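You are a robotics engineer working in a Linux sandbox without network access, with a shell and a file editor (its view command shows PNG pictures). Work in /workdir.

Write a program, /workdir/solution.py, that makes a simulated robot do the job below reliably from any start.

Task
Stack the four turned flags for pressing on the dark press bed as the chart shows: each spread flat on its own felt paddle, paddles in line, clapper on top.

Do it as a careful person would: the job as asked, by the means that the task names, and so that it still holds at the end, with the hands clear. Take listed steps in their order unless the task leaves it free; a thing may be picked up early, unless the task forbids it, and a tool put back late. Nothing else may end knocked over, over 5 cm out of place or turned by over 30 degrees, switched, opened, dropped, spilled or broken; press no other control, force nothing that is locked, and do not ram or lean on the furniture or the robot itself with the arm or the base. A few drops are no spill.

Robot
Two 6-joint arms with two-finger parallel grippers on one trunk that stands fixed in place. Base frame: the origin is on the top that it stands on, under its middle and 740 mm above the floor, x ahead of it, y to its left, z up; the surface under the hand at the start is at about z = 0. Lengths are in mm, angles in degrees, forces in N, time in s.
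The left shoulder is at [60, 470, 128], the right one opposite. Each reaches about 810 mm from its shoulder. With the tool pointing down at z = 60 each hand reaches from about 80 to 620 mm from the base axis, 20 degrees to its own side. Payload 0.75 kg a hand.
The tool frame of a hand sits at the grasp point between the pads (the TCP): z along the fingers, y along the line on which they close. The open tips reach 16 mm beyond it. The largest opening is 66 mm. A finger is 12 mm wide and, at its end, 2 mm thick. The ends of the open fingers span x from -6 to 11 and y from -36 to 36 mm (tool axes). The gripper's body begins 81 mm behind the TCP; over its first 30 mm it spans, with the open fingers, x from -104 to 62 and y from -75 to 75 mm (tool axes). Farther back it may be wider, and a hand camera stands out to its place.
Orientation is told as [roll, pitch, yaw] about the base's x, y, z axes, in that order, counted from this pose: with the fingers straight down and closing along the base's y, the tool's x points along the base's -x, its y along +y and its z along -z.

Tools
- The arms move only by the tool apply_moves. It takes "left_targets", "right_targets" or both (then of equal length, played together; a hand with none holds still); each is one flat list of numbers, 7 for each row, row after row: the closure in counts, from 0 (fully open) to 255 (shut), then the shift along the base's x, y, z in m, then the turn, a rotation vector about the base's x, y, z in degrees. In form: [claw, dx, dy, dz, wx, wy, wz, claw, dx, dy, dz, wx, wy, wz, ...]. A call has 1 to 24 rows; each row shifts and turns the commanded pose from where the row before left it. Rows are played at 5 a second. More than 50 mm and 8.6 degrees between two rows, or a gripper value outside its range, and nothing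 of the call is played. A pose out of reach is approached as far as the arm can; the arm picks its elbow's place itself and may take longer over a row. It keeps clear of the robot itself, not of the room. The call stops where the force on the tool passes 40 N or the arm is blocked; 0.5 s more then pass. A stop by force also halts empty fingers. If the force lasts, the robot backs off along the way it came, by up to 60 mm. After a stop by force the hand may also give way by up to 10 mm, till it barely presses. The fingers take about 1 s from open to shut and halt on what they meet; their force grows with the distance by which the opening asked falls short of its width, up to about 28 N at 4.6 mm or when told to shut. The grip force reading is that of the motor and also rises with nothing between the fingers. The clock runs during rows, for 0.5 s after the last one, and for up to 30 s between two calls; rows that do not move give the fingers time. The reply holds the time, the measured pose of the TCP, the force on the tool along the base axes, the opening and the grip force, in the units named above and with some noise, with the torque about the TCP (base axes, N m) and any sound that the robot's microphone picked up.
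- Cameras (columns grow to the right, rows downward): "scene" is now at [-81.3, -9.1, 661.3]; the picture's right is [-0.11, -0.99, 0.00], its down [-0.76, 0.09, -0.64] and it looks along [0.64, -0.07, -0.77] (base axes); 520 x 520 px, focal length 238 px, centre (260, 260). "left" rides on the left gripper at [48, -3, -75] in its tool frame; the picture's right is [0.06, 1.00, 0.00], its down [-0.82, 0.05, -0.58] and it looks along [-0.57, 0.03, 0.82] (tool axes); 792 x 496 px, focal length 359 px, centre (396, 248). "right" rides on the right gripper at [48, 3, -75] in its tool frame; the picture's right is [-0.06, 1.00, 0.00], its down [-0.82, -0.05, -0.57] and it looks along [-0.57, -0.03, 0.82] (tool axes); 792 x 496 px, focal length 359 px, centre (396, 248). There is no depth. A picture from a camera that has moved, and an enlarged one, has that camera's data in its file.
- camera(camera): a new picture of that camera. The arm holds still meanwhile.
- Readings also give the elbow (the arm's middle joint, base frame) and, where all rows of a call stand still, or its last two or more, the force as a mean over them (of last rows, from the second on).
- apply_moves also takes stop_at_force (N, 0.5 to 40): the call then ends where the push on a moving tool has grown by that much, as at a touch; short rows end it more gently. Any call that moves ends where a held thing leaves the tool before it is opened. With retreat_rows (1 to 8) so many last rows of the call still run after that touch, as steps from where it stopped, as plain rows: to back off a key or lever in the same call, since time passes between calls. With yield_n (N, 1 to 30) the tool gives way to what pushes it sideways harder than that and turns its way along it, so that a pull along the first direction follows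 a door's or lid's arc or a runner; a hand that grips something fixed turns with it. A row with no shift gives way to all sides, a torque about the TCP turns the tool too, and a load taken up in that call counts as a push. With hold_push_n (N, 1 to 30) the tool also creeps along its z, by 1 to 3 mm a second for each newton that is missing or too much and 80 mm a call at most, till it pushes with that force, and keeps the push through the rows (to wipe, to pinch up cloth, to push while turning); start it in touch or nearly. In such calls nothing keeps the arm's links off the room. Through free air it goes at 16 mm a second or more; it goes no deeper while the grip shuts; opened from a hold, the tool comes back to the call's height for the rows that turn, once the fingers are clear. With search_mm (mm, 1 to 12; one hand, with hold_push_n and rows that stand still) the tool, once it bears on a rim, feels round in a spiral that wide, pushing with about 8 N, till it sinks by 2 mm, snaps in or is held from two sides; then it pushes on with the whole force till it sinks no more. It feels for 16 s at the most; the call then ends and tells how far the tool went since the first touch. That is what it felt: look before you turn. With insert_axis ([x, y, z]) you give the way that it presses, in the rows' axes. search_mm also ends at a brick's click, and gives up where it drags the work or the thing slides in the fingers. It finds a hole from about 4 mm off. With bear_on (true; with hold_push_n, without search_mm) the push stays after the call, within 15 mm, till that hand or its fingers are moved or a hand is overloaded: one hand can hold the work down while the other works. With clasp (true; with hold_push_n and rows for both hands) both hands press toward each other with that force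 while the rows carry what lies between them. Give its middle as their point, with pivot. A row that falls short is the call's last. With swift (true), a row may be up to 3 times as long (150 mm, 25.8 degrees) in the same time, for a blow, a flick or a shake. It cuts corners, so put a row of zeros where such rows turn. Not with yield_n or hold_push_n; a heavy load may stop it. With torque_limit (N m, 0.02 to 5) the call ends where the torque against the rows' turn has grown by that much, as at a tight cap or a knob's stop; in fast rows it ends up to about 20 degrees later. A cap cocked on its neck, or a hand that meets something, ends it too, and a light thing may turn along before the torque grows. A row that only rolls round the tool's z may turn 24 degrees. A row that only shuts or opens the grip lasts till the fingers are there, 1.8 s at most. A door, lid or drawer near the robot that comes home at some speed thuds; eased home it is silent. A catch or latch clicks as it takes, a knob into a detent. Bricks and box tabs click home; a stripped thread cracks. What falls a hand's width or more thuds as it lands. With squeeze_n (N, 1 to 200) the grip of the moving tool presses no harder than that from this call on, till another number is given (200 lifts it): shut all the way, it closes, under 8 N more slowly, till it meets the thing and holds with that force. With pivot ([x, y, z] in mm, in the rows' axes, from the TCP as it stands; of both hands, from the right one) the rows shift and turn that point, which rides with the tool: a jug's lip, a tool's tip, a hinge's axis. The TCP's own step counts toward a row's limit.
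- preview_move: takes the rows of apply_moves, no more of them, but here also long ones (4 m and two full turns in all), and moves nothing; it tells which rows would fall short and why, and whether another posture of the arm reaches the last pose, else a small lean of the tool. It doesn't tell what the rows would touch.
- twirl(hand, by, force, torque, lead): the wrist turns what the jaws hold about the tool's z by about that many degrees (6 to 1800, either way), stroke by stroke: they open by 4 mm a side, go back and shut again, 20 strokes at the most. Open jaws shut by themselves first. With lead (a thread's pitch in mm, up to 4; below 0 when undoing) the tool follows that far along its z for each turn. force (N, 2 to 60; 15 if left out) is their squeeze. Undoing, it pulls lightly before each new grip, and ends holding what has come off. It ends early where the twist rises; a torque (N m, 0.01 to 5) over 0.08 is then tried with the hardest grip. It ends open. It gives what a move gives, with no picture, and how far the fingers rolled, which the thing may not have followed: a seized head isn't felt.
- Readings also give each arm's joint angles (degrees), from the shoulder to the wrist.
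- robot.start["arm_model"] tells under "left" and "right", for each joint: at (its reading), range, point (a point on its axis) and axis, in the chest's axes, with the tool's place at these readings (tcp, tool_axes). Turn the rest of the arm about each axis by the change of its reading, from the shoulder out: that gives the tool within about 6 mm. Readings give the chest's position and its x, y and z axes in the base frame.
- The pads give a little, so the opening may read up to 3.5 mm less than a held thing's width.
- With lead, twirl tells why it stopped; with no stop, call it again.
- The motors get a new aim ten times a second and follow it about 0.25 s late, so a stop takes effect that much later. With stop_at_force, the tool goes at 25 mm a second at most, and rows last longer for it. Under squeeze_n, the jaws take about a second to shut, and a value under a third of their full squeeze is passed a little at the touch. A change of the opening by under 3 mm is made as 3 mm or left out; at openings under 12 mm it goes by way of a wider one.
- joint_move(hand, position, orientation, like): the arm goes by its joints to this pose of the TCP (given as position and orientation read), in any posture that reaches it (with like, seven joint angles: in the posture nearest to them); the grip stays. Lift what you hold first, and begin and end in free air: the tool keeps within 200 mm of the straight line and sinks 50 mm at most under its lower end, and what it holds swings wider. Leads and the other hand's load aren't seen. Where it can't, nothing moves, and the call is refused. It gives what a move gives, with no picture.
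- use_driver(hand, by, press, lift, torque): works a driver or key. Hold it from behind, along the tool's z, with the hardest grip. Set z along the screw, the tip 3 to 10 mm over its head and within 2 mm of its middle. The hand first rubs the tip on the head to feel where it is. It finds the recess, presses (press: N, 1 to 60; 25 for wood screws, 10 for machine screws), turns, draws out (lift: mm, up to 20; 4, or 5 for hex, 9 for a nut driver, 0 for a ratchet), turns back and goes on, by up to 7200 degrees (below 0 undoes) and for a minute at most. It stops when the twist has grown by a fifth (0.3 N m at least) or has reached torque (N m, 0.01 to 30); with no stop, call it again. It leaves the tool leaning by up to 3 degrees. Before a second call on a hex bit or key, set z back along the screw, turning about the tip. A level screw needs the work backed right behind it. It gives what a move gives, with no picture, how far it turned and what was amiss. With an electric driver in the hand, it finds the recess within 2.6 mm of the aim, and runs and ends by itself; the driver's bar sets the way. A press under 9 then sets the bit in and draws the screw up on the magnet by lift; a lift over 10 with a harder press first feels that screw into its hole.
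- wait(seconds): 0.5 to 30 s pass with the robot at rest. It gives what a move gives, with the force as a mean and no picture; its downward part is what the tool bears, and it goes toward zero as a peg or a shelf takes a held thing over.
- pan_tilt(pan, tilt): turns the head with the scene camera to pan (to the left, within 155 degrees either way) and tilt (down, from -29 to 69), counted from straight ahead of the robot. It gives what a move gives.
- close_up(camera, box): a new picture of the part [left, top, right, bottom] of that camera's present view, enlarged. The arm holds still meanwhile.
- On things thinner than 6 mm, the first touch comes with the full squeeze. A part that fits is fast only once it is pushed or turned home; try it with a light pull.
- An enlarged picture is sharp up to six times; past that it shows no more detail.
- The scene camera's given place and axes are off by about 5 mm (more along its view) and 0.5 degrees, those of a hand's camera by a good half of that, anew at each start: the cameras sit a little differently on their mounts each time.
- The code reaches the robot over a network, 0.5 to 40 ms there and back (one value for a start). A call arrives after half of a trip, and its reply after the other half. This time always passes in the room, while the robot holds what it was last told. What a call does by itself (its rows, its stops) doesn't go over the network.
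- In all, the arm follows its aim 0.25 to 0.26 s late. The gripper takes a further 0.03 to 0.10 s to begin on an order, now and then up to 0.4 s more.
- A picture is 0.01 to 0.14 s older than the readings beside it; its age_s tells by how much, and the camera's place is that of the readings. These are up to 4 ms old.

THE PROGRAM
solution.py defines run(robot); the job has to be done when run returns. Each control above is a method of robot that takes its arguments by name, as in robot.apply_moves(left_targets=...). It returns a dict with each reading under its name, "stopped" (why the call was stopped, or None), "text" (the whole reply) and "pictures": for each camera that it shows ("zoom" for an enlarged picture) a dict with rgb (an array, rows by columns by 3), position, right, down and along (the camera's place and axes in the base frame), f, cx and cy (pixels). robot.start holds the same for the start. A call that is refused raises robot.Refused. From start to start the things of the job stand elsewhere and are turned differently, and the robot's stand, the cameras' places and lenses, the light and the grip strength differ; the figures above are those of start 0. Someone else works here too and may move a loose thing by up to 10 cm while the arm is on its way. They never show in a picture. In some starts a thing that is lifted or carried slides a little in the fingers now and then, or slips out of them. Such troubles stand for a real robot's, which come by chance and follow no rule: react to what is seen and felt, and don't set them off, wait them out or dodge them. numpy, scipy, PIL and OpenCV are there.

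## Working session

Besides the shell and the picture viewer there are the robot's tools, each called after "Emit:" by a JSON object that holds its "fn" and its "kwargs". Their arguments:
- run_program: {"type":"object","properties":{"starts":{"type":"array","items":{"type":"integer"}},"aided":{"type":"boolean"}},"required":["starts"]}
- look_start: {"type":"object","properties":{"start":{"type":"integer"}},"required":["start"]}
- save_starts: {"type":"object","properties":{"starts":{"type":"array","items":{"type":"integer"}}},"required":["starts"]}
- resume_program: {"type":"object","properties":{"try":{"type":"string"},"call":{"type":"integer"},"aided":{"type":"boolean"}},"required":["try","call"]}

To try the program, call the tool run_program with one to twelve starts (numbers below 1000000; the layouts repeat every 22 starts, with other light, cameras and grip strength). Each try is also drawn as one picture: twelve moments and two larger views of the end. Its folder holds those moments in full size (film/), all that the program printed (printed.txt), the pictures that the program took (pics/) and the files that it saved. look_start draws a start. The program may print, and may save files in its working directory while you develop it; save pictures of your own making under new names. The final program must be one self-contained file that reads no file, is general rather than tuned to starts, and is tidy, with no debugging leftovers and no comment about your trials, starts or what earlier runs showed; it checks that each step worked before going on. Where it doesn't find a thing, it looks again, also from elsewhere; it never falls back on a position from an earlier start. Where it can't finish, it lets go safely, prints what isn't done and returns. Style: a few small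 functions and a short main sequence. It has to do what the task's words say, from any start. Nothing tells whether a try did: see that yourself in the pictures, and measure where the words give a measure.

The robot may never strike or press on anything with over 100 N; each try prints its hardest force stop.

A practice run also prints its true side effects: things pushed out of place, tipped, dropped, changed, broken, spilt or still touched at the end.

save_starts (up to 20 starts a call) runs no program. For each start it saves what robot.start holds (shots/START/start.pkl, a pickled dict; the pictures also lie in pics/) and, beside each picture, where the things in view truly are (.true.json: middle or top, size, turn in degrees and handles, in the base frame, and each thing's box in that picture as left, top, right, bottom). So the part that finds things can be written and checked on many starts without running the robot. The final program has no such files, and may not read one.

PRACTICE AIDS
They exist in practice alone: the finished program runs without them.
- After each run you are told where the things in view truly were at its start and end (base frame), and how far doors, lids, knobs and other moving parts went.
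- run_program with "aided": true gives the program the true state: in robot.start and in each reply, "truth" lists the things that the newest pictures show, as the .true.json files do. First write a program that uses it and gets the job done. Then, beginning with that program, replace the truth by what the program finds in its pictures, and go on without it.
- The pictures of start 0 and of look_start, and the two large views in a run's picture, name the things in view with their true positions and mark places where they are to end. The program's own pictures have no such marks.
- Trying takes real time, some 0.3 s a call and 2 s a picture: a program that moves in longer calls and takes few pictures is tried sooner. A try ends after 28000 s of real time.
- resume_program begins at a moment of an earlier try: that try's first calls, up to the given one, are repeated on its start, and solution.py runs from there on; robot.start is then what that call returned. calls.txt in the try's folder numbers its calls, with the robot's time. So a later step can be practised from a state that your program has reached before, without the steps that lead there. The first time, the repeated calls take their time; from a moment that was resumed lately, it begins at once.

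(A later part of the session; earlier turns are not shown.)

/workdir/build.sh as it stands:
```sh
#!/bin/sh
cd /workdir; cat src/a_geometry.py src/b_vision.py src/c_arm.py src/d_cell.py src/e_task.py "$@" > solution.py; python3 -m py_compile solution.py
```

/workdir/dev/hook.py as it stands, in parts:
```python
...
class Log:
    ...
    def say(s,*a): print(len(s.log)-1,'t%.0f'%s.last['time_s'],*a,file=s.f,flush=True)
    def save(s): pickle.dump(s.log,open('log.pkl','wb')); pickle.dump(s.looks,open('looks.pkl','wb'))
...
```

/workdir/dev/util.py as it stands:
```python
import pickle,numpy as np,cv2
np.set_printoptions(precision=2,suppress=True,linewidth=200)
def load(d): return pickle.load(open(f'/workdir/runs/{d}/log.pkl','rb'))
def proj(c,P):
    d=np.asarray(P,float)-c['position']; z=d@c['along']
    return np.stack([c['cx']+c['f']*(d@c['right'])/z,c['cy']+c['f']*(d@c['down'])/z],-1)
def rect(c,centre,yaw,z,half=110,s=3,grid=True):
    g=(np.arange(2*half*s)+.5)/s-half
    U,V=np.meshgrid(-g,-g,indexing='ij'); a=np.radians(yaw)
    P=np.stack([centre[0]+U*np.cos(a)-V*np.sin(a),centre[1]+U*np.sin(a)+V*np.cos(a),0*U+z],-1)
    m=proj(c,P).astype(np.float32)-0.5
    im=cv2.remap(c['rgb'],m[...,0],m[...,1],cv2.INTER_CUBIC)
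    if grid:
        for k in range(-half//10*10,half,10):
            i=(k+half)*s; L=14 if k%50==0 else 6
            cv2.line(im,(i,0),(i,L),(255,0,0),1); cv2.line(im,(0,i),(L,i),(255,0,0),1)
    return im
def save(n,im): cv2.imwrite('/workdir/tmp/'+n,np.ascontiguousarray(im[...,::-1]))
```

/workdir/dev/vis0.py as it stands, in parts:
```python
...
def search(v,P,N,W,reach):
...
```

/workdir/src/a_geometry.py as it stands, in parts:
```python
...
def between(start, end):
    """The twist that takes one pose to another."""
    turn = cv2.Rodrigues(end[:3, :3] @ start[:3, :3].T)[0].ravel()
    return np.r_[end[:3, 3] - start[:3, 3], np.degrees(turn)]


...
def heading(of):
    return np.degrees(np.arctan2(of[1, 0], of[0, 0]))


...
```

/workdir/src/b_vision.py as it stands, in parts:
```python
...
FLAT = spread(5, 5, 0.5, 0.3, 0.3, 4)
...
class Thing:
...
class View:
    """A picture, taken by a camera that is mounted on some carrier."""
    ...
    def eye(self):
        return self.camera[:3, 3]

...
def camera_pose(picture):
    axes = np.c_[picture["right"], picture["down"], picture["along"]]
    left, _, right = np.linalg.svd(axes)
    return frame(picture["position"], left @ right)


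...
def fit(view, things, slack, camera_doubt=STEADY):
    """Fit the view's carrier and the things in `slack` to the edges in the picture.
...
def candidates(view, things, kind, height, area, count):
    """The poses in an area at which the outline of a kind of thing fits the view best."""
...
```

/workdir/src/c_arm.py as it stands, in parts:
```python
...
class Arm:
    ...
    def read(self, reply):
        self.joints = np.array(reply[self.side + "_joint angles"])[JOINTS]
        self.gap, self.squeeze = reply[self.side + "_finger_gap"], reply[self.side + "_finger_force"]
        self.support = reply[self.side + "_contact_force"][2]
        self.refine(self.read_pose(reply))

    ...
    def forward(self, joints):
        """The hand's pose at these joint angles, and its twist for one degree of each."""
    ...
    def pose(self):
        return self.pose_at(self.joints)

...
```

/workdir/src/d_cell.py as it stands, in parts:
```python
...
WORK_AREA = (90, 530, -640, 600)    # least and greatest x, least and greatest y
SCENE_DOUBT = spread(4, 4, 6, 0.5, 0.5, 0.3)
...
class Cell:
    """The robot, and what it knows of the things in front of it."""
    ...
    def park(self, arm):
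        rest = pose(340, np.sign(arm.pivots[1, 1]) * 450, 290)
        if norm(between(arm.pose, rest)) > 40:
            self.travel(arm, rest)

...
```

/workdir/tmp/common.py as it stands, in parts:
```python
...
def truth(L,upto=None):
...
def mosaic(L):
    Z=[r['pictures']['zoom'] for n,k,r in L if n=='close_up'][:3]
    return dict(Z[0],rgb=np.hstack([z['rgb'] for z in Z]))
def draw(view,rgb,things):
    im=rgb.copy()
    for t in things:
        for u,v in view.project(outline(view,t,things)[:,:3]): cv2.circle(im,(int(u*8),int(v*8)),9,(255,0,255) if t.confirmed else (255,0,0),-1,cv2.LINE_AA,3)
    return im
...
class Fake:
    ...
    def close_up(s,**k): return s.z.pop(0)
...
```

Emit:
{"fn": "resume_program", "kwargs": {"try": "024_start3", "call": 209, "aided": true}}

```text
start 3: the program ran to its end; ended at 281 s after 6 calls; force stops 0; side effects: none; picture: runs/027_start3/film.png
truly, at the start (base frame, mm): felt paddle middle [286.0, -41.0, 19.0], turned -91.0 degrees; felt paddle middle [287.0, 89.0, 19.0], turned -91.0 degrees; felt paddle middle [228.0, 219.0, 19.0], turned 83.0 degrees; felt paddle middle [247.0, 400.0, 19.0], turned 5.0 degrees; turned deer flag middle [394.0, -505.0, 1.0], its own corners [[420.0, -543.0, 1.0], [420.0, -467.0, 1.0], [320.0, -505.0, 1.0], [320.0, -505.0, 1.0]], 100% lying open; turned holly flag middle [267.0, -396.0, 1.0], its own corners [[291.0, -435.0, 1.0], [294.0, -360.0, 1.0], [194.0, -393.0, 0.0], [194.0, -393.0, 0.0]], 100% lying open; turned star flag middle [395.0, -394.0, 1.0], its own corners [[422.0, -432.0, 1.0], [421.0, -356.0, 1.0], [322.0, -394.0, 0.0], [322.0, -394.0, 0.0]], 100% lying open; turned forest flag middle [259.0, -521.0, 1.0], its own corners [[272.0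, -564.0, 1.0], [296.0, -493.0, 1.0], [189.0, -499.0, 0.0], [189.0, -499.0, 0.0]], 100% lying open; wooden clapper middle [451.0, 117.0, 40.0], turned 83.0 degrees; dark press bed middle [315.0, -247.0, 24.0], turned 14.0 degrees; blue project board middle [347.0, 53.0, 6.0], turned -91.0 degrees; pressing chart middle [625.0, 50.0, 133.0], turned -90.0 degrees
truly, at the end (base frame, mm): felt paddle middle [309.0, -250.0, 43.0], turned -76.0 degrees; felt paddle middle [280.0, -248.0, 56.0], turned -67.0 degrees; felt paddle middle [460.0, -259.0, 35.0], turned -123.0 degrees; felt paddle middle [247.0, 400.0, 19.0], turned 6.0 degrees; turned deer flag middle [348.0, -240.0, 49.0], its own corners [[380.0, -271.0, 49.0], [366.0, -198.0, 49.0], [277.0, -256.0, 48.0], [277.0, -256.0, 48.0]], 100% lying open; turned holly flag middle [357.0, -250.0, 62.0], its own corners [[356.0, -295.0, 58.0], [398.0, -234.0, 55.0], [296.0, -213.0, 62.0], [296.0, -213.0, 62.0]], 100% lying open; turned star flag middle [534.0, -289.0, 15.0], its own corners [[526.0, -328.0, 1.0], [567.0, -265.0, 0.0], [479.0, -259.0, 36.0], [479.0, -259.0, 36.0]], 87% lying open; turned forest flag middle [259.0, -521.0, 1.0], its own corners [[272.0, -564.0, 1.0], [296.0, -493.0, 1.0], [189.0, -499.0, 0.0], [189.0, -499.0, 0.0]], 100% lying open; wooden clapper middle [451.0, 117.0, 40.0], turned 83.0 degrees; dark press bed middle [315.0, -247.0, 24.0], turned 14.0 degrees; blue project board middle [347.0, 53.0, 6.0], turned -91.0 degrees
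278.8 [('paddle', [309, -250, 43], 0), ('paddle', [280, -248, 56], 0), ('paddle', [460, -259, 35], 18), ('d holl', [357, -250, 62], 1.0)]
279.9 [('paddle', [309, -250, 43], 0), ('paddle', [280, -248, 56], 0), ('paddle', [460, -259, 35], 18), ('d holl', [357, -250, 62], 1.0)]
280.9 [('paddle', [309, -250, 43], 0), ('paddle', [280, -248, 56], 0), ('paddle', [460, -259, 35], 18), ('d holl', [357, -250, 62], 1.0)]
```

Emit:
{"fn": "resume_program", "kwargs": {"try": "024_start3", "call": 207, "aided": true}}

```text
start 3: the program ran to its end; ended at 278 s after 6 calls; force stops 0; side effects: press plate is still touched; picture: runs/028_start3/film.png
truly, at the start (base frame, mm): felt paddle middle [286.0, -41.0, 19.0], turned -91.0 degrees; felt paddle middle [287.0, 89.0, 19.0], turned -91.0 degrees; felt paddle middle [228.0, 219.0, 19.0], turned 83.0 degrees; felt paddle middle [247.0, 400.0, 19.0], turned 5.0 degrees; turned deer flag middle [394.0, -505.0, 1.0], its own corners [[420.0, -543.0, 1.0], [420.0, -467.0, 1.0], [320.0, -505.0, 1.0], [320.0, -505.0, 1.0]], 100% lying open; turned holly flag middle [267.0, -396.0, 1.0], its own corners [[291.0, -435.0, 1.0], [294.0, -360.0, 1.0], [194.0, -393.0, 0.0], [194.0, -393.0, 0.0]], 100% lying open; turned star flag middle [395.0, -394.0, 1.0], its own corners [[422.0, -432.0, 1.0], [421.0, -356.0, 1.0], [322.0, -394.0, 0.0], [322.0, -394.0, 0.0]], 100% lying open; turned forest flag middle [259.0, -521.0, 1.0], its own corners [[272.0, -564.0, 1.0], [296.0, -493.0, 1.0], [189.0, -499.0, 0.0], [189.0, -499.0, 0.0]], 100% lying open; wooden clapper middle [451.0, 117.0, 40.0], turned 83.0 degrees; dark press bed middle [315.0, -247.0, 24.0], turned 14.0 degrees; blue project board middle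 [347.0, 53.0, 6.0], turned -91.0 degrees; pressing chart middle [625.0, 50.0, 133.0], turned -90.0 degrees
truly, at the end (base frame, mm): felt paddle middle [309.0, -250.0, 43.0], turned -76.0 degrees; felt paddle middle [280.0, -248.0, 56.0], turned -67.0 degrees; felt paddle middle [460.0, -259.0, 35.0], turned -123.0 degrees; felt paddle middle [251.0, 401.0, 19.0], turned 8.0 degrees; turned deer flag middle [348.0, -240.0, 49.0], its own corners [[380.0, -271.0, 49.0], [366.0, -198.0, 49.0], [277.0, -256.0, 48.0], [277.0, -256.0, 48.0]], 100% lying open; turned holly flag middle [357.0, -250.0, 62.0], its own corners [[356.0, -295.0, 58.0], [398.0, -234.0, 55.0], [296.0, -213.0, 62.0], [296.0, -213.0, 62.0]], 100% lying open; turned star flag middle [534.0, -289.0, 15.0], its own corners [[526.0, -328.0, 1.0], [567.0, -265.0, 0.0], [479.0, -259.0, 36.0], [479.0, -259.0, 36.0]], 87% lying open; turned forest flag middle [259.0, -521.0, 1.0], its own corners [[272.0, -564.0, 1.0], [296.0, -493.0, 1.0], [189.0, -499.0, 0.0], [189.0, -499.0, 0.0]], 100% lying open; wooden clapper middle [451.0, 117.0, 40.0], turned 83.0 degrees; dark press bed middle [315.0, -247.0, 24.0], turned 14.0 degrees; blue project board middle [347.0, 53.0, 6.0], turned -91.0 degrees
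276.2 [('paddle', [309, -250, 43], 0), ('paddle', [280, -248, 56], 0), ('paddle', [456, -256, 44], 19), ('d holl', [357, -250, 62], 1.0)]
277.2 [('paddle', [309, -250, 43], 0), ('paddle', [280, -248, 56], 0), ('paddle', [460, -259, 35], 18), ('d holl', [357, -250, 62], 1.0)]
278.2 [('paddle', [309, -250, 43], 0), ('paddle', [280, -248, 56], 0), ('paddle', [460, -259, 35], 18), ('d holl', [357, -250, 62], 1.0)]
```

```bash
cd /workdir && grep -E "move_rigid|move_flag|DONE|xx|!!|survey|hold gap" runs/022_start9/dev.txt | cut -c1-210 | head -40; sed -n 205,212p runs/024_start3/calls.txt | cut -c1-200
```

```text
8 t4 survey stack 0 boa(351 60 0|-0 t0.0) bed(323 -223 12|11 t0.0) pad(310 95 12|-0 t0.0) pad(293 390 12|-60 t0.0) pad(311 225 12|-0 t0.0) pad(311 -35 12|0 t0.0) cla(457 29 12|90 t0.0) dee(386 -506 -0|-0 t0.0) 
8 t4 move_rigid right paddle (311 -35 12|0 t0.0) grip (-82 0 19|0 t0.0) to (332 -222 36|11 t0.0)
12 t17 move_rigid right paddle (332 -14 12|-1 t0.0) grip (-82 0 19|0 t0.0) to (330 -221 36|10 t0.0)
20 t25   hold gap 29.1
35 t38 DONE paddle 1
35 t38 move_flag right deer (386 -506 -0|-0 t0.0) grip (8 0 16|90 t0.0) to (350 -217 47|11 t0.0)
47 t57   hold gap 1.3
48 t59   xx check_load the deer has slipped out of the fingers
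48 t59   xx move_flag the deer has slipped out of the fingers
48 t59   xx add_layer the deer has slipped out of the fingers
55 t67 survey stack 1 boa(351 60 0|-0 t0.0) bed(323 -226 12|11 t0.0) pad(333 -223 36|12 t0.0) pad(293 390 12|-60 t0.0) pad(309 94 12|0 t0.0) pad(310 225 12|0 t0.0) cla(457 30 12|90 t0.0) dee(398 -507 -0|-1 t0.0
55 t67 move_flag right deer (398 -507 -0|-1 t0.0) grip (8 0 16|90 t0.0) to (349 -220 47|12 t0.0)
64 t85   hold gap 1.8
74 t98 move_flag right deer (351 -213 47|-1 t0.0) grip (8 0 16|90 t0.0) to (349 -220 47|11 t0.0)
83 t113   hold gap 1.9
94 t124 DONE deer 2
94 t124 move_rigid right paddle (309 94 12|0 t0.0) grip (-93 0 19|0 t24.0) to (333 -224 49|11 t0.0)
104 t137   hold gap 29.1
117 t151 DONE paddle 3
117 t151 move_flag right holly (263 -398 -0|-3 t0.0) grip (8 0 16|90 t0.0) to (351 -220 60|10 t0.0)
127 t168   hold gap 3.7
128 t171   xx check_load the holly has slipped out of the fingers
128 t171   xx move_flag the holly has slipped out of the fingers
128 t171   xx add_layer the holly has slipped out of the fingers
135 t178 survey stack 3 boa(351 60 0|-0 t0.0) bed(323 -223 12|11 t0.0) pad(334 -221 36|9 t0.0) dee(358 -217 47|6 t0.1) pad(336 -226 49|9 t0.0) pad(311 225 12|0 t0.0) pad(294 390 12|-60 t0.0) cla(458 29 12|90 t0
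135 t178 move_flag right holly (269 -409 0|-7 t0.0) grip (8 0 16|90 t0.0) to (352 -223 60|9 t0.0)
142 t193 !! stopped in row 3 (right hand): the force on the tool passed its limit at 40 N (the readings are from after the stop); the commanded pose is now the measured one None
142 t193   xx move_flag the right arm was stopped: stopped in row 3 (right hand): the force on the tool passed its limit at 40 N (the readings are from after the stop); the commanded pose is now the measured on
142 t193   xx add_layer the right arm was stopped: stopped in row 3 (right hand): the force on the tool passed its limit at 40 N (the readings are from after the stop); the commanded pose is now the measured on
148 t200 survey stack 3 boa(351 60 0|-0 t0.0) bed(323 -223 12|11 t0.0) pad(333 -219 36|8 t0.0) dee(359 -217 47|5 t0.1) pad(336 -226 49|8 t0.0) pad(294 390 12|-60 t0.0) pad(311 225 12|0 t0.0) cla(458 29 12|90 t0
148 t200 move_flag right holly (274 -408 0|-6 t0.0) grip (8 0 16|90 t0.0) to (353 -224 60|8 t0.0)
157 t222   hold gap 3.4
160 t227   xx check_load the holly has slipped out of the fingers
160 t227   xx move_flag the holly has slipped out of the fingers
160 t227   xx add_layer the holly has slipped out of the fingers
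167 t236 survey stack 0 boa(351 60 0|-0 t0.0) bed(323 -223 12|11 t0.0) pad(292 391 12|-60 t0.0) pad(308 226 12|0 t0.0) cla(455 31 12|90 t0.0) hol(358 -236 34|5 t0.1) sta(387 -393 0|0 t0.0) for(251 -518 -0|-18 t
167 t236 move_rigid left paddle (308 226 12|0 t0.0) grip (-82 0 19|0 t0.0) to (282 0 12|0 t0.0)
174 t252   hold gap 29.1
187 t264 move_rigid right paddle (281 0 12|0 t0.0) grip (-82 0 19|0 t0.0) to (332 -221 36|11 t0.0)
195 t278   hold gap 29.1
205 272.7 s apply_moves
206 273.8 s apply_moves
207 275.1 s apply_moves
208 276.3 s apply_moves
209 277.8 s apply_moves
210 278.9 s apply_moves
211 283.1 s apply_moves
212 283.1 s close_up
```

```bash
cd /workdir && cat > tmp/track.py <<'EOF'
# usage: track.py run first last : true paddle poses whenever they change
import pickle,numpy as np,sys
L=pickle.load(open(f'/workdir/runs/{sys.argv[1]}/log.pkl','rb')); last=None; t=0
for c,(n,k,r) in enumerate(L):
    t=r.get('time_s',t)
    if not int(sys.argv[2])<=c<=int(sys.argv[3]): continue
    if r.get('pictures') and 'truth' in r:
        now=[(x['name'][5:9],*np.round(x['centre']).astype(int).tolist(),int(x['yaw'])) for x in r['truth'] if ('padd' in x['name'] and x['centre'][1]<0 ) or ('flag' in x['name'] and x['centre'][2]>10)]
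        if now!=last: print(c,t,now); last=now
    elif n=='apply_moves': print('   ',c,t,r['right_position'],r['right_finger_gap'],r['right_finger_force'],r['right_contact_force'],[x for x in k if 'targets' not in x])
EOF
python3 tmp/track.py 022_start9 125 167; grep -E "move_rigid" runs/021_start9/dev.txt | head -3
```

```text
    125 160.9 [267.3, -396.0, 17.3] 22.1 0.8 [-5.0, -1.3, 17.8] []
    126 162.2 [267.1, -396.0, 17.4] 21.8 0.0 [-3.3, -0.7, 9.2] ['hold_push_n', 'insert_axis']
    127 168.5 [267.0, -395.9, 17.2] 3.7 4.7 [-0.2, 0.2, 11.4] ['hold_push_n', 'insert_axis']
    128 170.9 [268.8, -399.6, 147.0] 3.5 3.7 [2.2, 0.3, -5.2] []
    129 171.8 [268.6, -399.6, 149.0] 21.6 0.1 [3.6, 0.0, -1.9] []
    130 173.1 [266.2, -400.0, 209.0] 21.6 0.1 [2.0, 0.2, -6.4] []
    131 174.5 [266.2, -400.1, 210.4] 65.9 0.1 [1.9, 0.7, -4.2] []
    132 178.4 [337.4, -448.6, 286.3] 65.9 0.1 [-6.2, 0.2, -7.1] []
8 t4 move_rigid right paddle (310 -35 12|0 t0.0) grip (-82 0 19|0 t0.0) to (332 -225 36|11 t0.0)
50 t58 move_rigid right paddle (309 93 12|0 t0.0) grip (-93 0 19|0 t24.0) to (333 -221 49|11 t0.0)
164 t208 move_rigid left paddle (309 226 12|0 t0.0) grip (-82 0 19|0 t0.0) to (282 0 12|-0 t0.0)Traceback (most recent call last):
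  File "/workdir/tmp/track.py", line 8, in <module>
    now=[(x['name'][5:9],*np.round(x['centre']).astype(int).tolist(),int(x['yaw'])) for x in r['truth'] if ('padd' in x['name'] and x['centre'][1]<0 ) or ('flag' in x['name'] and x['centre'][2]>10)]
                                                                         ~^^^^^^^
KeyError: 'yaw'
```

```bash
cd /workdir && sed -i "s/int(x\['yaw'\])/int(x.get('yaw',0))/" tmp/track.py; python3 tmp/track.py 022_start9 146 167 | cut -c1-220; python3 tmp/track.py 022_start9 0 22 | cut -c1-200;  python3 tmp/track.py 021_start9 0 22 | cut -c1-200
```

```text
146 199.8 [('padd', 313, -223, 43, -79), ('padd', 313, -225, 56, -79), ('d de', 358, -214, 49, 0)]
    149 209.8 [282.1, -407.4, 81.8] 65.9 0.0 [0.6, 0.1, 4.8] []
    151 211.2 [276.1, -406.6, 34.3] 65.9 0.1 [1.0, -0.4, 4.4] []
    153 212.7 [275.4, -406.3, 32.7] 21.8 0.0 [0.0, -0.6, 4.9] []
    154 213.6 [275.4, -404.2, 17.9] 21.8 0.1 [0.0, 0.1, 5.2] []
    155 214.6 [277.3, -403.6, 17.4] 22.6 1.8 [-9.0, -1.6, 29.1] []
    156 215.9 [276.1, -404.5, 17.5] 21.8 0.1 [-3.0, 0.6, 7.7] ['hold_push_n', 'insert_axis']
    157 222.2 [277.0, -404.5, 17.4] 3.4 7.0 [-4.9, -0.7, 11.8] ['hold_push_n', 'insert_axis']
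    158 224.6 [278.6, -407.4, 149.5] 3.4 6.2 [1.2, -0.4, -6.2] []
159 224.6 [('padd', 313, -223, 43, -79), ('padd', 313, -225, 56, -79), ('d de', 358, -214, 49, 0), ('d ho', 278, -407, 123, 0)]
    160 227.4 [330.7, -225.2, 144.3] 3.4 5.8 [-6.1, -6.2, -3.5] []
    161 228.4 [330.6, -224.3, 144.3] 22.2 0.2 [-4.9, -5.4, -2.1] []
    162 229.7 [330.4, -224.7, 202.0] 22.2 0.0 [0.5, 1.3, -5.0] []
    163 231.0 [330.0, -224.2, 203.1] 65.6 0.0 [0.6, -0.1, -4.1] []
    164 235.6 [336.1, -449.3, 284.7] 65.6 0.0 [2.1, 0.3, -3.4] []
165 235.6 [('padd', 313, -223, 43, -79), ('padd', 313, -225, 56, -79), ('d de', 358, -214, 49, 0), ('d ho', 344, -224, 63, 0)]
0 0.0 [('padd', 288, -34, 19, -90)]
    1 1.4 [336.7, -421.6, 340.4] 65.9 0.0 [0.6, -0.8, 1.2] []
    2 2.5 [336.7, -421.6, 340.4] 65.9 0.0 [1.0, -0.8, 1.7] []
    3 3.5 [335.4, -449.7, 298.2] 65.9 0.0 [8.2, 1.4, 4.5] []
    9 15.9 [230.7, -36.0, 104.2] 65.9 0.1 [-3.2, -10.0, -1.7] []
    11 17.3 [229.5, -33.2, 52.8] 65.9 0.1 [1.0, 1.6, 3.8] []
12 17.3 [('padd', 310, -13, 19, -90)]
    13 19.0 [228.8, -35.0, 59.1] 65.9 0.1 [0.3, 0.0, -4.5] []
    14 19.9 [253.5, -13.0, 103.6] 65.9 0.3 [-4.9, -11.0, -1.2] []
    16 21.2 [252.6, -10.7, 55.2] 65.9 0.1 [1.6, 1.5, 3.1] []
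    18 22.4 [252.3, -11.0, 53.6] 54.1 0.1 [0.2, 2.3, 3.6] []
    19 23.5 [252.4, -12.4, 27.8] 54.1 0.0 [-0.2, 2.0, 4.2] []
    20 24.6 [252.0, -12.5, 26.4] 29.1 26.8 [-1.8, -5.0, 3.3] []
    21 26.0 [252.3, -12.8, 67.2] 29.1 26.5 [-0.5, -0.2, -6.2] []
22 26.0 [('padd', 310, -14, 59, -90)]
0 0.0 [('padd', 288, -34, 19, -90)]
    1 1.4 [336.7, -421.6, 340.4] 65.9 0.0 [0.6, -0.8, 1.2] []
    2 2.5 [336.7, -421.6, 340.4] 65.9 0.0 [1.0, -0.8, 1.7] []
    3 3.4 [335.2, -449.9, 297.9] 65.9 0.0 [8.2, 1.4, 4.5] []
    9 12.8 [230.4, -35.5, 104.3] 65.9 0.0 [-2.9, -11.1, -1.9] []
    11 13.9 [229.3, -32.8, 52.0] 65.9 0.0 [0.3, 1.8, 4.2] []
    13 15.0 [228.9, -33.3, 49.4] 54.1 0.2 [2.0, 2.9, 3.1] []
    14 16.2 [230.5, -33.7, 26.2] 53.8 0.0 [1.9, 1.5, 6.4] []
    15 17.3 [230.6, -32.5, 25.8] 29.1 26.9 [-2.6, -3.5, 2.4] []
    16 18.6 [232.9, -33.5, 67.2] 29.1 27.2 [-1.1, 0.1, -5.8] []
17 18.6 [('padd', 289, -35, 60, -90)]
    18 21.3 [254.2, -237.8, 80.4] 29.1 26.8 [4.9, 7.4, -1.6] []
19 21.3 [('padd', 309, -226, 72, -79)]
    20 22.6 [255.3, -236.0, 65.3] 29.1 26.7 [0.2, 0.7, 4.1] []
    21 23.3 [258.0, -237.0, 63.8] 29.1 27.8 [-5.1, -5.5, -1.4] []
22 23.3 [('padd', 313, -224, 55, -79)]
```

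```bash
cd /workdir && cat > dev/e11.py <<'EOF'
import time
def run(robot):
    t=robot.apply_moves(left_targets=[255,0,0,0.0003,0,0,0])['time_s']; last=None
    for i in range(30):
        r=robot.close_up(camera='scene',box=[330,170,450,290]); time.sleep(0.03)
        now=[(t['name'][5:9],*np.round(t['centre']).astype(int).tolist(),t.get('yaw'),t.get('tilt',t.get('lies_open'))) for t in r['truth'] if ('padd' in t['name'] or 'holly' in t['name']) and t['centre'][1]<0]
        if now!=last: print(i,now); last=now
    r=robot.wait(seconds=0.5); print(t,r['time_s'],r['left_finger_gap'])
EOF
./build.sh dev/e11.py
```

```text
(no output)
```

Emit:
{"fn": "resume_program", "kwargs": {"try": "024_start3", "call": 206, "aided": true}}

```text
start 3: the program ran to its end; ended at 278 s after 32 calls; force stops 0; side effects: press plate is still touched; picture: runs/029_start3/film.png
truly, at the start (base frame, mm): felt paddle middle [286.0, -41.0, 19.0], turned -91.0 degrees; felt paddle middle [287.0, 89.0, 19.0], turned -91.0 degrees; felt paddle middle [228.0, 219.0, 19.0], turned 83.0 degrees; felt paddle middle [247.0, 400.0, 19.0], turned 5.0 degrees; turned deer flag middle [394.0, -505.0, 1.0], its own corners [[420.0, -543.0, 1.0], [420.0, -467.0, 1.0], [320.0, -505.0, 1.0], [320.0, -505.0, 1.0]], 100% lying open; turned holly flag middle [267.0, -396.0, 1.0], its own corners [[291.0, -435.0, 1.0], [294.0, -360.0, 1.0], [194.0, -393.0, 0.0], [194.0, -393.0, 0.0]], 100% lying open; turned star flag middle [395.0, -394.0, 1.0], its own corners [[422.0, -432.0, 1.0], [421.0, -356.0, 1.0], [322.0, -394.0, 0.0], [322.0, -394.0, 0.0]], 100% lying open; turned forest flag middle [259.0, -521.0, 1.0], its own corners [[272.0, -564.0, 1.0], [296.0, -493.0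, 1.0], [189.0, -499.0, 0.0], [189.0, -499.0, 0.0]], 100% lying open; wooden clapper middle [451.0, 117.0, 40.0], turned 83.0 degrees; dark press bed middle [315.0, -247.0, 24.0], turned 14.0 degrees; blue project board middle [347.0, 53.0, 6.0], turned -91.0 degrees; pressing chart middle [625.0, 50.0, 133.0], turned -90.0 degrees
truly, at the end (base frame, mm): felt paddle middle [309.0, -250.0, 43.0], turned -76.0 degrees; felt paddle middle [280.0, -248.0, 56.0], turned -67.0 degrees; felt paddle middle [460.0, -259.0, 35.0], turned -123.0 degrees; felt paddle middle [251.0, 401.0, 19.0], turned 8.0 degrees; turned deer flag middle [348.0, -240.0, 49.0], its own corners [[380.0, -271.0, 49.0], [366.0, -198.0, 49.0], [277.0, -256.0, 48.0], [277.0, -256.0, 48.0]], 100% lying open; turned holly flag middle [357.0, -250.0, 62.0], its own corners [[356.0, -295.0, 58.0], [398.0, -234.0, 55.0], [296.0, -213.0, 62.0], [296.0, -213.0, 62.0]], 100% lying open; turned star flag middle [534.0, -289.0, 15.0], its own corners [[526.0, -328.0, 1.0], [567.0, -265.0, 0.0], [479.0, -259.0, 36.0], [479.0, -259.0, 36.0]], 87% lying open; turned forest flag middle [259.0, -521.0, 1.0], its own corners [[272.0, -564.0, 1.0], [296.0, -493.0, 1.0], [189.0, -499.0, 0.0], [189.0, -499.0, 0.0]], 100% lying open; wooden clapper middle [451.0, 117.0, 40.0], turned 83.0 degrees; dark press bed middle [315.0, -247.0, 24.0], turned 14.0 degrees; blue project board middle [347.0, 53.0, 6.0], turned -91.0 degrees
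0 [('padd', 309, -250, 43, -76.0, 0), ('padd', 280, -248, 56, -67.0, 0), ('padd', 456, -256, 44, -122.0, 19), ('d ho', 357, -250, 62, None, 1.0)]
1 [('padd', 309, -250, 43, -76.0, 0), ('padd', 280, -248, 56, -67.0, 0), ('padd', 460, -259, 38, -124.0, 18), ('d ho', 357, -250, 62, None, 1.0)]
2 [('padd', 309, -250, 43, -76.0, 0), ('padd', 280, -248, 56, -67.0, 0), ('padd', 461, -259, 36, -124.0, 17), ('d ho', 357, -250, 62, None, 1.0)]
3 [('padd', 309, -250, 43, -76.0, 0), ('padd', 280, -248, 56, -67.0, 0), ('padd', 461, -259, 36, -124.0, 18), ('d ho', 357, -250, 62, None, 1.0)]
4 [('padd', 309, -250, 43, -76.0, 0), ('padd', 280, -248, 56, -67.0, 0), ('padd', 460, -259, 35, -123.0, 18), ('d ho', 357, -250, 62, None, 1.0)]
275.1 277.7 0.0
```

```bash
cd /workdir && cat > dev/e11.py <<'EOF'
import time
def run(robot):
    last=None
    for i in range(50):
        r=robot.close_up(camera='scene',box=[330,170,450,290]); time.sleep(0.02)
        now=[(t['name'][5:9],*np.round(t['centre']).astype(int).tolist(),t.get('yaw'),t.get('tilt',t.get('lies_open'))) for t in r['truth'] if ('padd' in t['name'] or 'holly' in t['name']) and t['centre'][1]<0]
        if now!=last: print(i,now[1:]); last=now
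    r=robot.wait(seconds=0.5); print(r['time_s'],r['left_finger_gap'])
EOF
./build.sh dev/e11.py
```

```text
(no output)
```

Emit:
{"fn": "resume_program", "kwargs": {"try": "024_start3", "call": 206, "aided": true}}

```text
start 3: the program ran to its end; ended at 277 s after 51 calls; force stops 0; side effects: none; picture: runs/030_start3/film.png
truly, at the start (base frame, mm): felt paddle middle [286.0, -41.0, 19.0], turned -91.0 degrees; felt paddle middle [287.0, 89.0, 19.0], turned -91.0 degrees; felt paddle middle [228.0, 219.0, 19.0], turned 83.0 degrees; felt paddle middle [247.0, 400.0, 19.0], turned 5.0 degrees; turned deer flag middle [394.0, -505.0, 1.0], its own corners [[420.0, -543.0, 1.0], [420.0, -467.0, 1.0], [320.0, -505.0, 1.0], [320.0, -505.0, 1.0]], 100% lying open; turned holly flag middle [267.0, -396.0, 1.0], its own corners [[291.0, -435.0, 1.0], [294.0, -360.0, 1.0], [194.0, -393.0, 0.0], [194.0, -393.0, 0.0]], 100% lying open; turned star flag middle [395.0, -394.0, 1.0], its own corners [[422.0, -432.0, 1.0], [421.0, -356.0, 1.0], [322.0, -394.0, 0.0], [322.0, -394.0, 0.0]], 100% lying open; turned forest flag middle [259.0, -521.0, 1.0], its own corners [[272.0, -564.0, 1.0], [296.0, -493.0, 1.0], [189.0, -499.0, 0.0], [189.0, -499.0, 0.0]], 100% lying open; wooden clapper middle [451.0, 117.0, 40.0], turned 83.0 degrees; dark press bed middle [315.0, -247.0, 24.0], turned 14.0 degrees; blue project board middle [347.0, 53.0, 6.0], turned -91.0 degrees; pressing chart middle [625.0, 50.0, 133.0], turned -90.0 degrees
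truly, at the end (base frame, mm): felt paddle middle [309.0, -250.0, 43.0], turned -76.0 degrees; felt paddle middle [310.0, -251.0, 56.0], turned -76.0 degrees; felt paddle middle [310.0, -250.0, 69.0], turned -76.0 degrees; felt paddle middle [247.0, 400.0, 19.0], turned 5.0 degrees; turned star flag middle [349.0, -241.0, 76.0], its own corners [[381.0, -270.0, 77.0], [364.0, -198.0, 75.0], [283.0, -263.0, 75.0], [283.0, -263.0, 75.0]], 100% lying open; turned forest flag middle [259.0, -521.0, 1.0], its own corners [[272.0, -564.0, 1.0], [296.0, -493.0, 1.0], [189.0, -499.0, 0.0], [189.0, -499.0, 0.0]], 100% lying open; wooden clapper middle [451.0, 117.0, 40.0], turned 83.0 degrees; dark press bed middle [315.0, -247.0, 24.0], turned 14.0 degrees; blue project board middle [347.0, 53.0, 6.0], turned -91.0 degrees
0 [('padd', 310, -251, 56, -76.0, 0), ('padd', 310, -250, 69, -76.0, 0)]
277.0 54.0
```

```bash
cd /workdir && cat > dev/e10.py <<'EOF'
import re
def _run(robot):
    cell=Cell(robot); arm=cell.left; cell.park(arm); here=arm.forward(arm.aim)[0]
    for z,lean,turn,claw in ((31,0,0,0),(31,0,0,128),(31,0,90,0),(31,24,0,0),(31,35,0,0),(80,0,0,0),(130,0,0,0),(31,0,-90,0)):
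        out=[]
        for ang in (0,-20,-45,-70,-90):
            def at(r): return pose(60,470,z,ang)@pose(r,0,0)@pose(pitch=lean)@pose(yaw=turn)
            P=[here,at(300),at(90)]; rows=[]
            for a,b in zip(P,P[1:]):
                t=between(a,b); rows+=[claw,*t[:3]/1000,*t[3:]]
            txt=robot.preview_move(left_targets=rows)['text']; m=re.search(r'\(row (\d): (.*?); short by ([\d.]+)',txt)
            out.append((m.group(1),m.group(2)[-10:],90+float(m.group(3))) if m else txt[:40])
        LOG.say('PV',z,lean,turn,claw,out)
EOF
./build.sh dev/hook.py dev/e10.py; cat > tmp/b7.py <<'EOF'
exec(open('/workdir/tmp/common.py').read()); exec(open('/workdir/src/d_cell.py').read())
L=load('024_start7'); P=mosaic(L); cam=camera_pose(P); v=View(P,cam,np.eye(4))
print([t.pose[:3,3] for t in truth(L) if t.kind=='board'])
for s in candidates(v,[],'board',0,WORK_AREA,3):
    t=Thing('board',s); v.carrier=cam; r=fit(v,[t],{t:FLAT},SCENE_DOUBT); print(s[:3,3],heading(s),r[0],r[2][t][:3,3],t.matched,t.shown)
EOF
python3 tmp/b7.py
```

```text
[]
[335.  70.   0.] 1.0 [ -1.1  -0.9 -14.8  -0.2  -0.8  -0. ] [336.7  71.4   0.1] 319 532
[335. -10.   0.] 1.0 [-0.3 -0.8  8.2 -0.2  0.3 -0. ] [335.4  -8.8  -0.1] 275 532
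[332.5 110.    0. ] 1.0 [-0.7 11.3  3.9  0.6  0.1  0.5] [333.6  92.4  -0. ] 328 532
```

Emit:
{"fn": "run_program", "kwargs": {"starts": [2], "aided": true}}

```text
start 2: the program ran to its end; ended at 5 s after 43 calls; force stops 0; side effects: none; picture: runs/031_start2/film.png
truly, at the start (base frame, mm): felt paddle middle [210.0, -53.0, 19.0], turned 84.0 degrees; felt paddle middle [281.0, 72.0, 19.0], turned -91.0 degrees; felt paddle middle [258.0, 206.0, 19.0], turned -77.0 degrees; felt paddle middle [218.0, 374.0, 19.0], turned -81.0 degrees; turned deer flag middle [394.0, -505.0, 1.0], its own corners [[420.0, -543.0, 1.0], [420.0, -467.0, 1.0], [320.0, -505.0, 1.0], [320.0, -505.0, 1.0]], 100% lying open; turned holly flag middle [267.0, -396.0, 1.0], its own corners [[291.0, -435.0, 1.0], [294.0, -360.0, 1.0], [193.0, -393.0, 0.0], [193.0, -393.0, 0.0]], 100% lying open; turned star flag middle [395.0, -394.0, 1.0], its own corners [[422.0, -432.0, 1.0], [420.0, -356.0, 1.0], [322.0, -394.0, 0.0], [322.0, -394.0, 0.0]], 100% lying open; turned forest flag middle [259.0, -521.0, 1.0], its own corners [[272.0, -565.0, 1.0], [295.0, -493.0, 1.0], [189.0, -500.0, 0.0], [189.0, -500.0, 0.0]], 100% lying open; wooden clapper middle [445.0, 3.0, 40.0], turned -1.0 degrees; dark press bed middle [326.0, -260.0, 24.0], turned 49.0 degrees; blue project board middle [341.0, 35.0, 6.0], turned -91.0 degrees; pressing chart middle [625.0, 47.0, 133.0], turned -91.0 degrees
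truly, at the end (base frame, mm): felt paddle middle [210.0, -53.0, 19.0], turned 84.0 degrees; felt paddle middle [281.0, 72.0, 19.0], turned -91.0 degrees; felt paddle middle [258.0, 206.0, 19.0], turned -77.0 degrees; felt paddle middle [218.0, 374.0, 19.0], turned -81.0 degrees; turned deer flag middle [394.0, -505.0, 1.0], its own corners [[420.0, -543.0, 1.0], [420.0, -467.0, 1.0], [320.0, -505.0, 1.0], [320.0, -505.0, 1.0]], 100% lying open; turned holly flag middle [267.0, -396.0, 1.0], its own corners [[291.0, -435.0, 1.0], [294.0, -360.0, 1.0], [193.0, -393.0, 0.0], [193.0, -393.0, 0.0]], 100% lying open; turned star flag middle [395.0, -394.0, 1.0], its own corners [[422.0, -432.0, 1.0], [420.0, -356.0, 1.0], [322.0, -394.0, 0.0], [322.0, -394.0, 0.0]], 100% lying open; turned forest flag middle [259.0, -521.0, 1.0], its own corners [[272.0, -565.0, 1.0], [295.0, -493.0, 1.0], [189.0, -500.0, 0.0], [189.0, -500.0, 0.0]], 100% lying open; wooden clapper middle [445.0, 3.0, 40.0], turned -1.0 degrees; dark press bed middle [326.0, -260.0, 24.0], turned 49.0 degrees
```

```bash
cd /workdir && grep PV $(ls -d runs/* | tail -1)/dev.txt | cut -c1-260
```

```text
7 t4 PV 31 0 0 0 [('2', "bot's body", 137.0), ('2', "bot's body", 137.0), ('2', "bot's body", 136.0), ('2', "bot's body", 135.0), ('2', "bot's body", 137.0)]
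12 t4 PV 31 0 0 128 [('2', "bot's body", 137.0), ('2', "bot's body", 137.0), ('2', "bot's body", 136.0), ('2', "bot's body", 135.0), ('2', "bot's body", 137.0)]
17 t4 PV 31 0 90 0 [('2', "bot's body", 171.0), ('2', "bot's body", 175.0), ('2', "bot's body", 175.0), ('2', "bot's body", 169.0), ('2', "bot's body", 172.0)]
22 t4 PV 31 24 0 0 [('2', "bot's body", 121.0), ('2', "bot's body", 123.0), ('2', "bot's body", 123.0), ('2', "bot's body", 121.0), ('2', "bot's body", 123.0)]
27 t4 PV 31 35 0 0 [('2', "bot's body", 123.0), ('2', "bot's body", 124.0), ('2', "bot's body", 124.0), ('2', "bot's body", 122.0), ('2', "bot's body", 123.0)]
32 t4 PV 80 0 0 0 [('2', "bot's body", 123.0), ('2', "bot's body", 124.0), ('2', "bot's body", 123.0), ('2', "bot's body", 121.0), ('2', "bot's body", 124.0)]
37 t4 PV 130 0 0 0 ['every row is in reach', 'every row is in reach', 'every row is in reach', 'every row is in reach', 'every row is in reach']
42 t4 PV 31 0 -90 0 [('2', "bot's body", 171.0), ('2', "bot's body", 176.0), ('2', "bot's body", 175.0), ('2', "bot's body", 170.0), ('1', ' shoulder)', 266.0)]
```

```bash
cd /workdir && sed -n 20,40p tmp/common.py; cat tmp/v3.py; cat >> tmp/b7.py <<'EOF'
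ims=[]
for s in candidates(View(P,cam,np.eye(4)),[],'board',0,WORK_AREA,3)[::2]:
    t=Thing('board',s); v.carrier=cam; t.pose=fit(v,[t],{t:FLAT},SCENE_DOUBT)[2][t]; ims.append(draw(v,P['rgb'].copy(),[t]))
save('a.png',np.vstack(ims))
EOF
python3 tmp/b7.py >/dev/null
```

```text
def draw(view,rgb,things):
    im=rgb.copy()
    for t in things:
        for u,v in view.project(outline(view,t,things)[:,:3]): cv2.circle(im,(int(u*8),int(v*8)),9,(255,0,255) if t.confirmed else (255,0,0),-1,cv2.LINE_AA,3)
    return im
SYM=dict(bed=90,clapper=180,board=180)
def cmp(t,T):
    o=min([o for o in T if o.kind==t.kind],key=lambda o:norm(o.place-t.place)); return np.r_[t.place-o.place,wrapped(heading(t.pose)-heading(o.pose),SYM.get(t.kind,360)),tilt(t.pose)]
RUNS=['012_start0']+['013_start%d'%i for i in (1,4,9,12,14,16,19)]
exec(open('/workdir/src/d_cell.py').read()); exec(open('/workdir/src/e_task.py').read())
class Fake:
    def __init__(s,L): s.L=L; s.start=L[0][2]; s.z=[r for n,k,r in L if n=='close_up']
    def pan_tilt(s,**k): pass
    def camera(s,camera): return [r for n,k,r in s.L if n=='camera'][0] if camera=='scene' else s.pic
    def close_up(s,**k): return s.z.pop(0)
Cell.park=lambda s,a:None
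exec(open('/workdir/tmp/v1.py').read().split("if __name__")[0]); exec(open('/workdir/src/d_cell.py').read())
class Fake:
    def __init__(s,L): s.L=L; s.start=L[0][2]; s.z=[r for n,k,r in L if n=='close_up']
    def pan_tilt(s,**k): pass
    def camera(s,camera): return [r for n,k,r in s.L if n=='camera'][0] if camera=='scene' else s.pic
    def close_up(s,**k): return s.z.pop(0)
Cell.park=lambda s,a:None
if __name__=='__main__':
  ims=[]
  for run in [RUNS[int(a)] for a in sys.argv[1:]] or RUNS:
    L=load(run); T=truth(L); rb=Fake(L); cell=Cell(rb); t0=time.time(); cell.survey()
    off=cmp(cell.board,T)
    print(run,'%.1fs'%(time.time()-t0),off,len(cell.things))
    B=[t for t in T if t.kind=='board'][0]; G=cell.board.pose@inv(B.pose)
    for t in T: t.pose=G@t.pose
    for t in cell.things[1:]:
        e=cmp(t,T)
        if abs(e).max()>2 or t.matched<.7*t.shown: print('   ',t.kind,e,t.matched,t.shown)
    for n,k,r in L:
        if 'time_s' in r: last=r
        if n=='camera' and k['camera']!='scene':
            A=getattr(cell,k['camera']); A.read(last); rb.pic=r; A.doubt=A.doubt+np.diag(np.r_[np.zeros(6),DRIFT]**2); p=A.pose
            try: v=cell.look(A)
            except Trouble as e: print(e)
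            print('  ',A.side[0],between(p,A.pose),np.sqrt(np.diag(A.pose_doubt))[3:],'%d/%d'%(sum(t.matched for t in cell.things),sum(t.shown for t in cell.things)),' '.join('%s:%d/%d'%(t.kind[:3],t.matched,t.shown) for t in cell.things if t.shown>20 and t.matched<.6*t.shown))
            ims.append(cv2.resize(draw(v,r['pictures'][A.side]['rgb'],cell.things),None,fx=.66,fy=.66,interpolation=cv2.INTER_AREA))
  save('a.png',np.vstack([np.hstack(ims[i:i+3]) for i in range(0,min(12,len(ims)//3*3),3)]))
```

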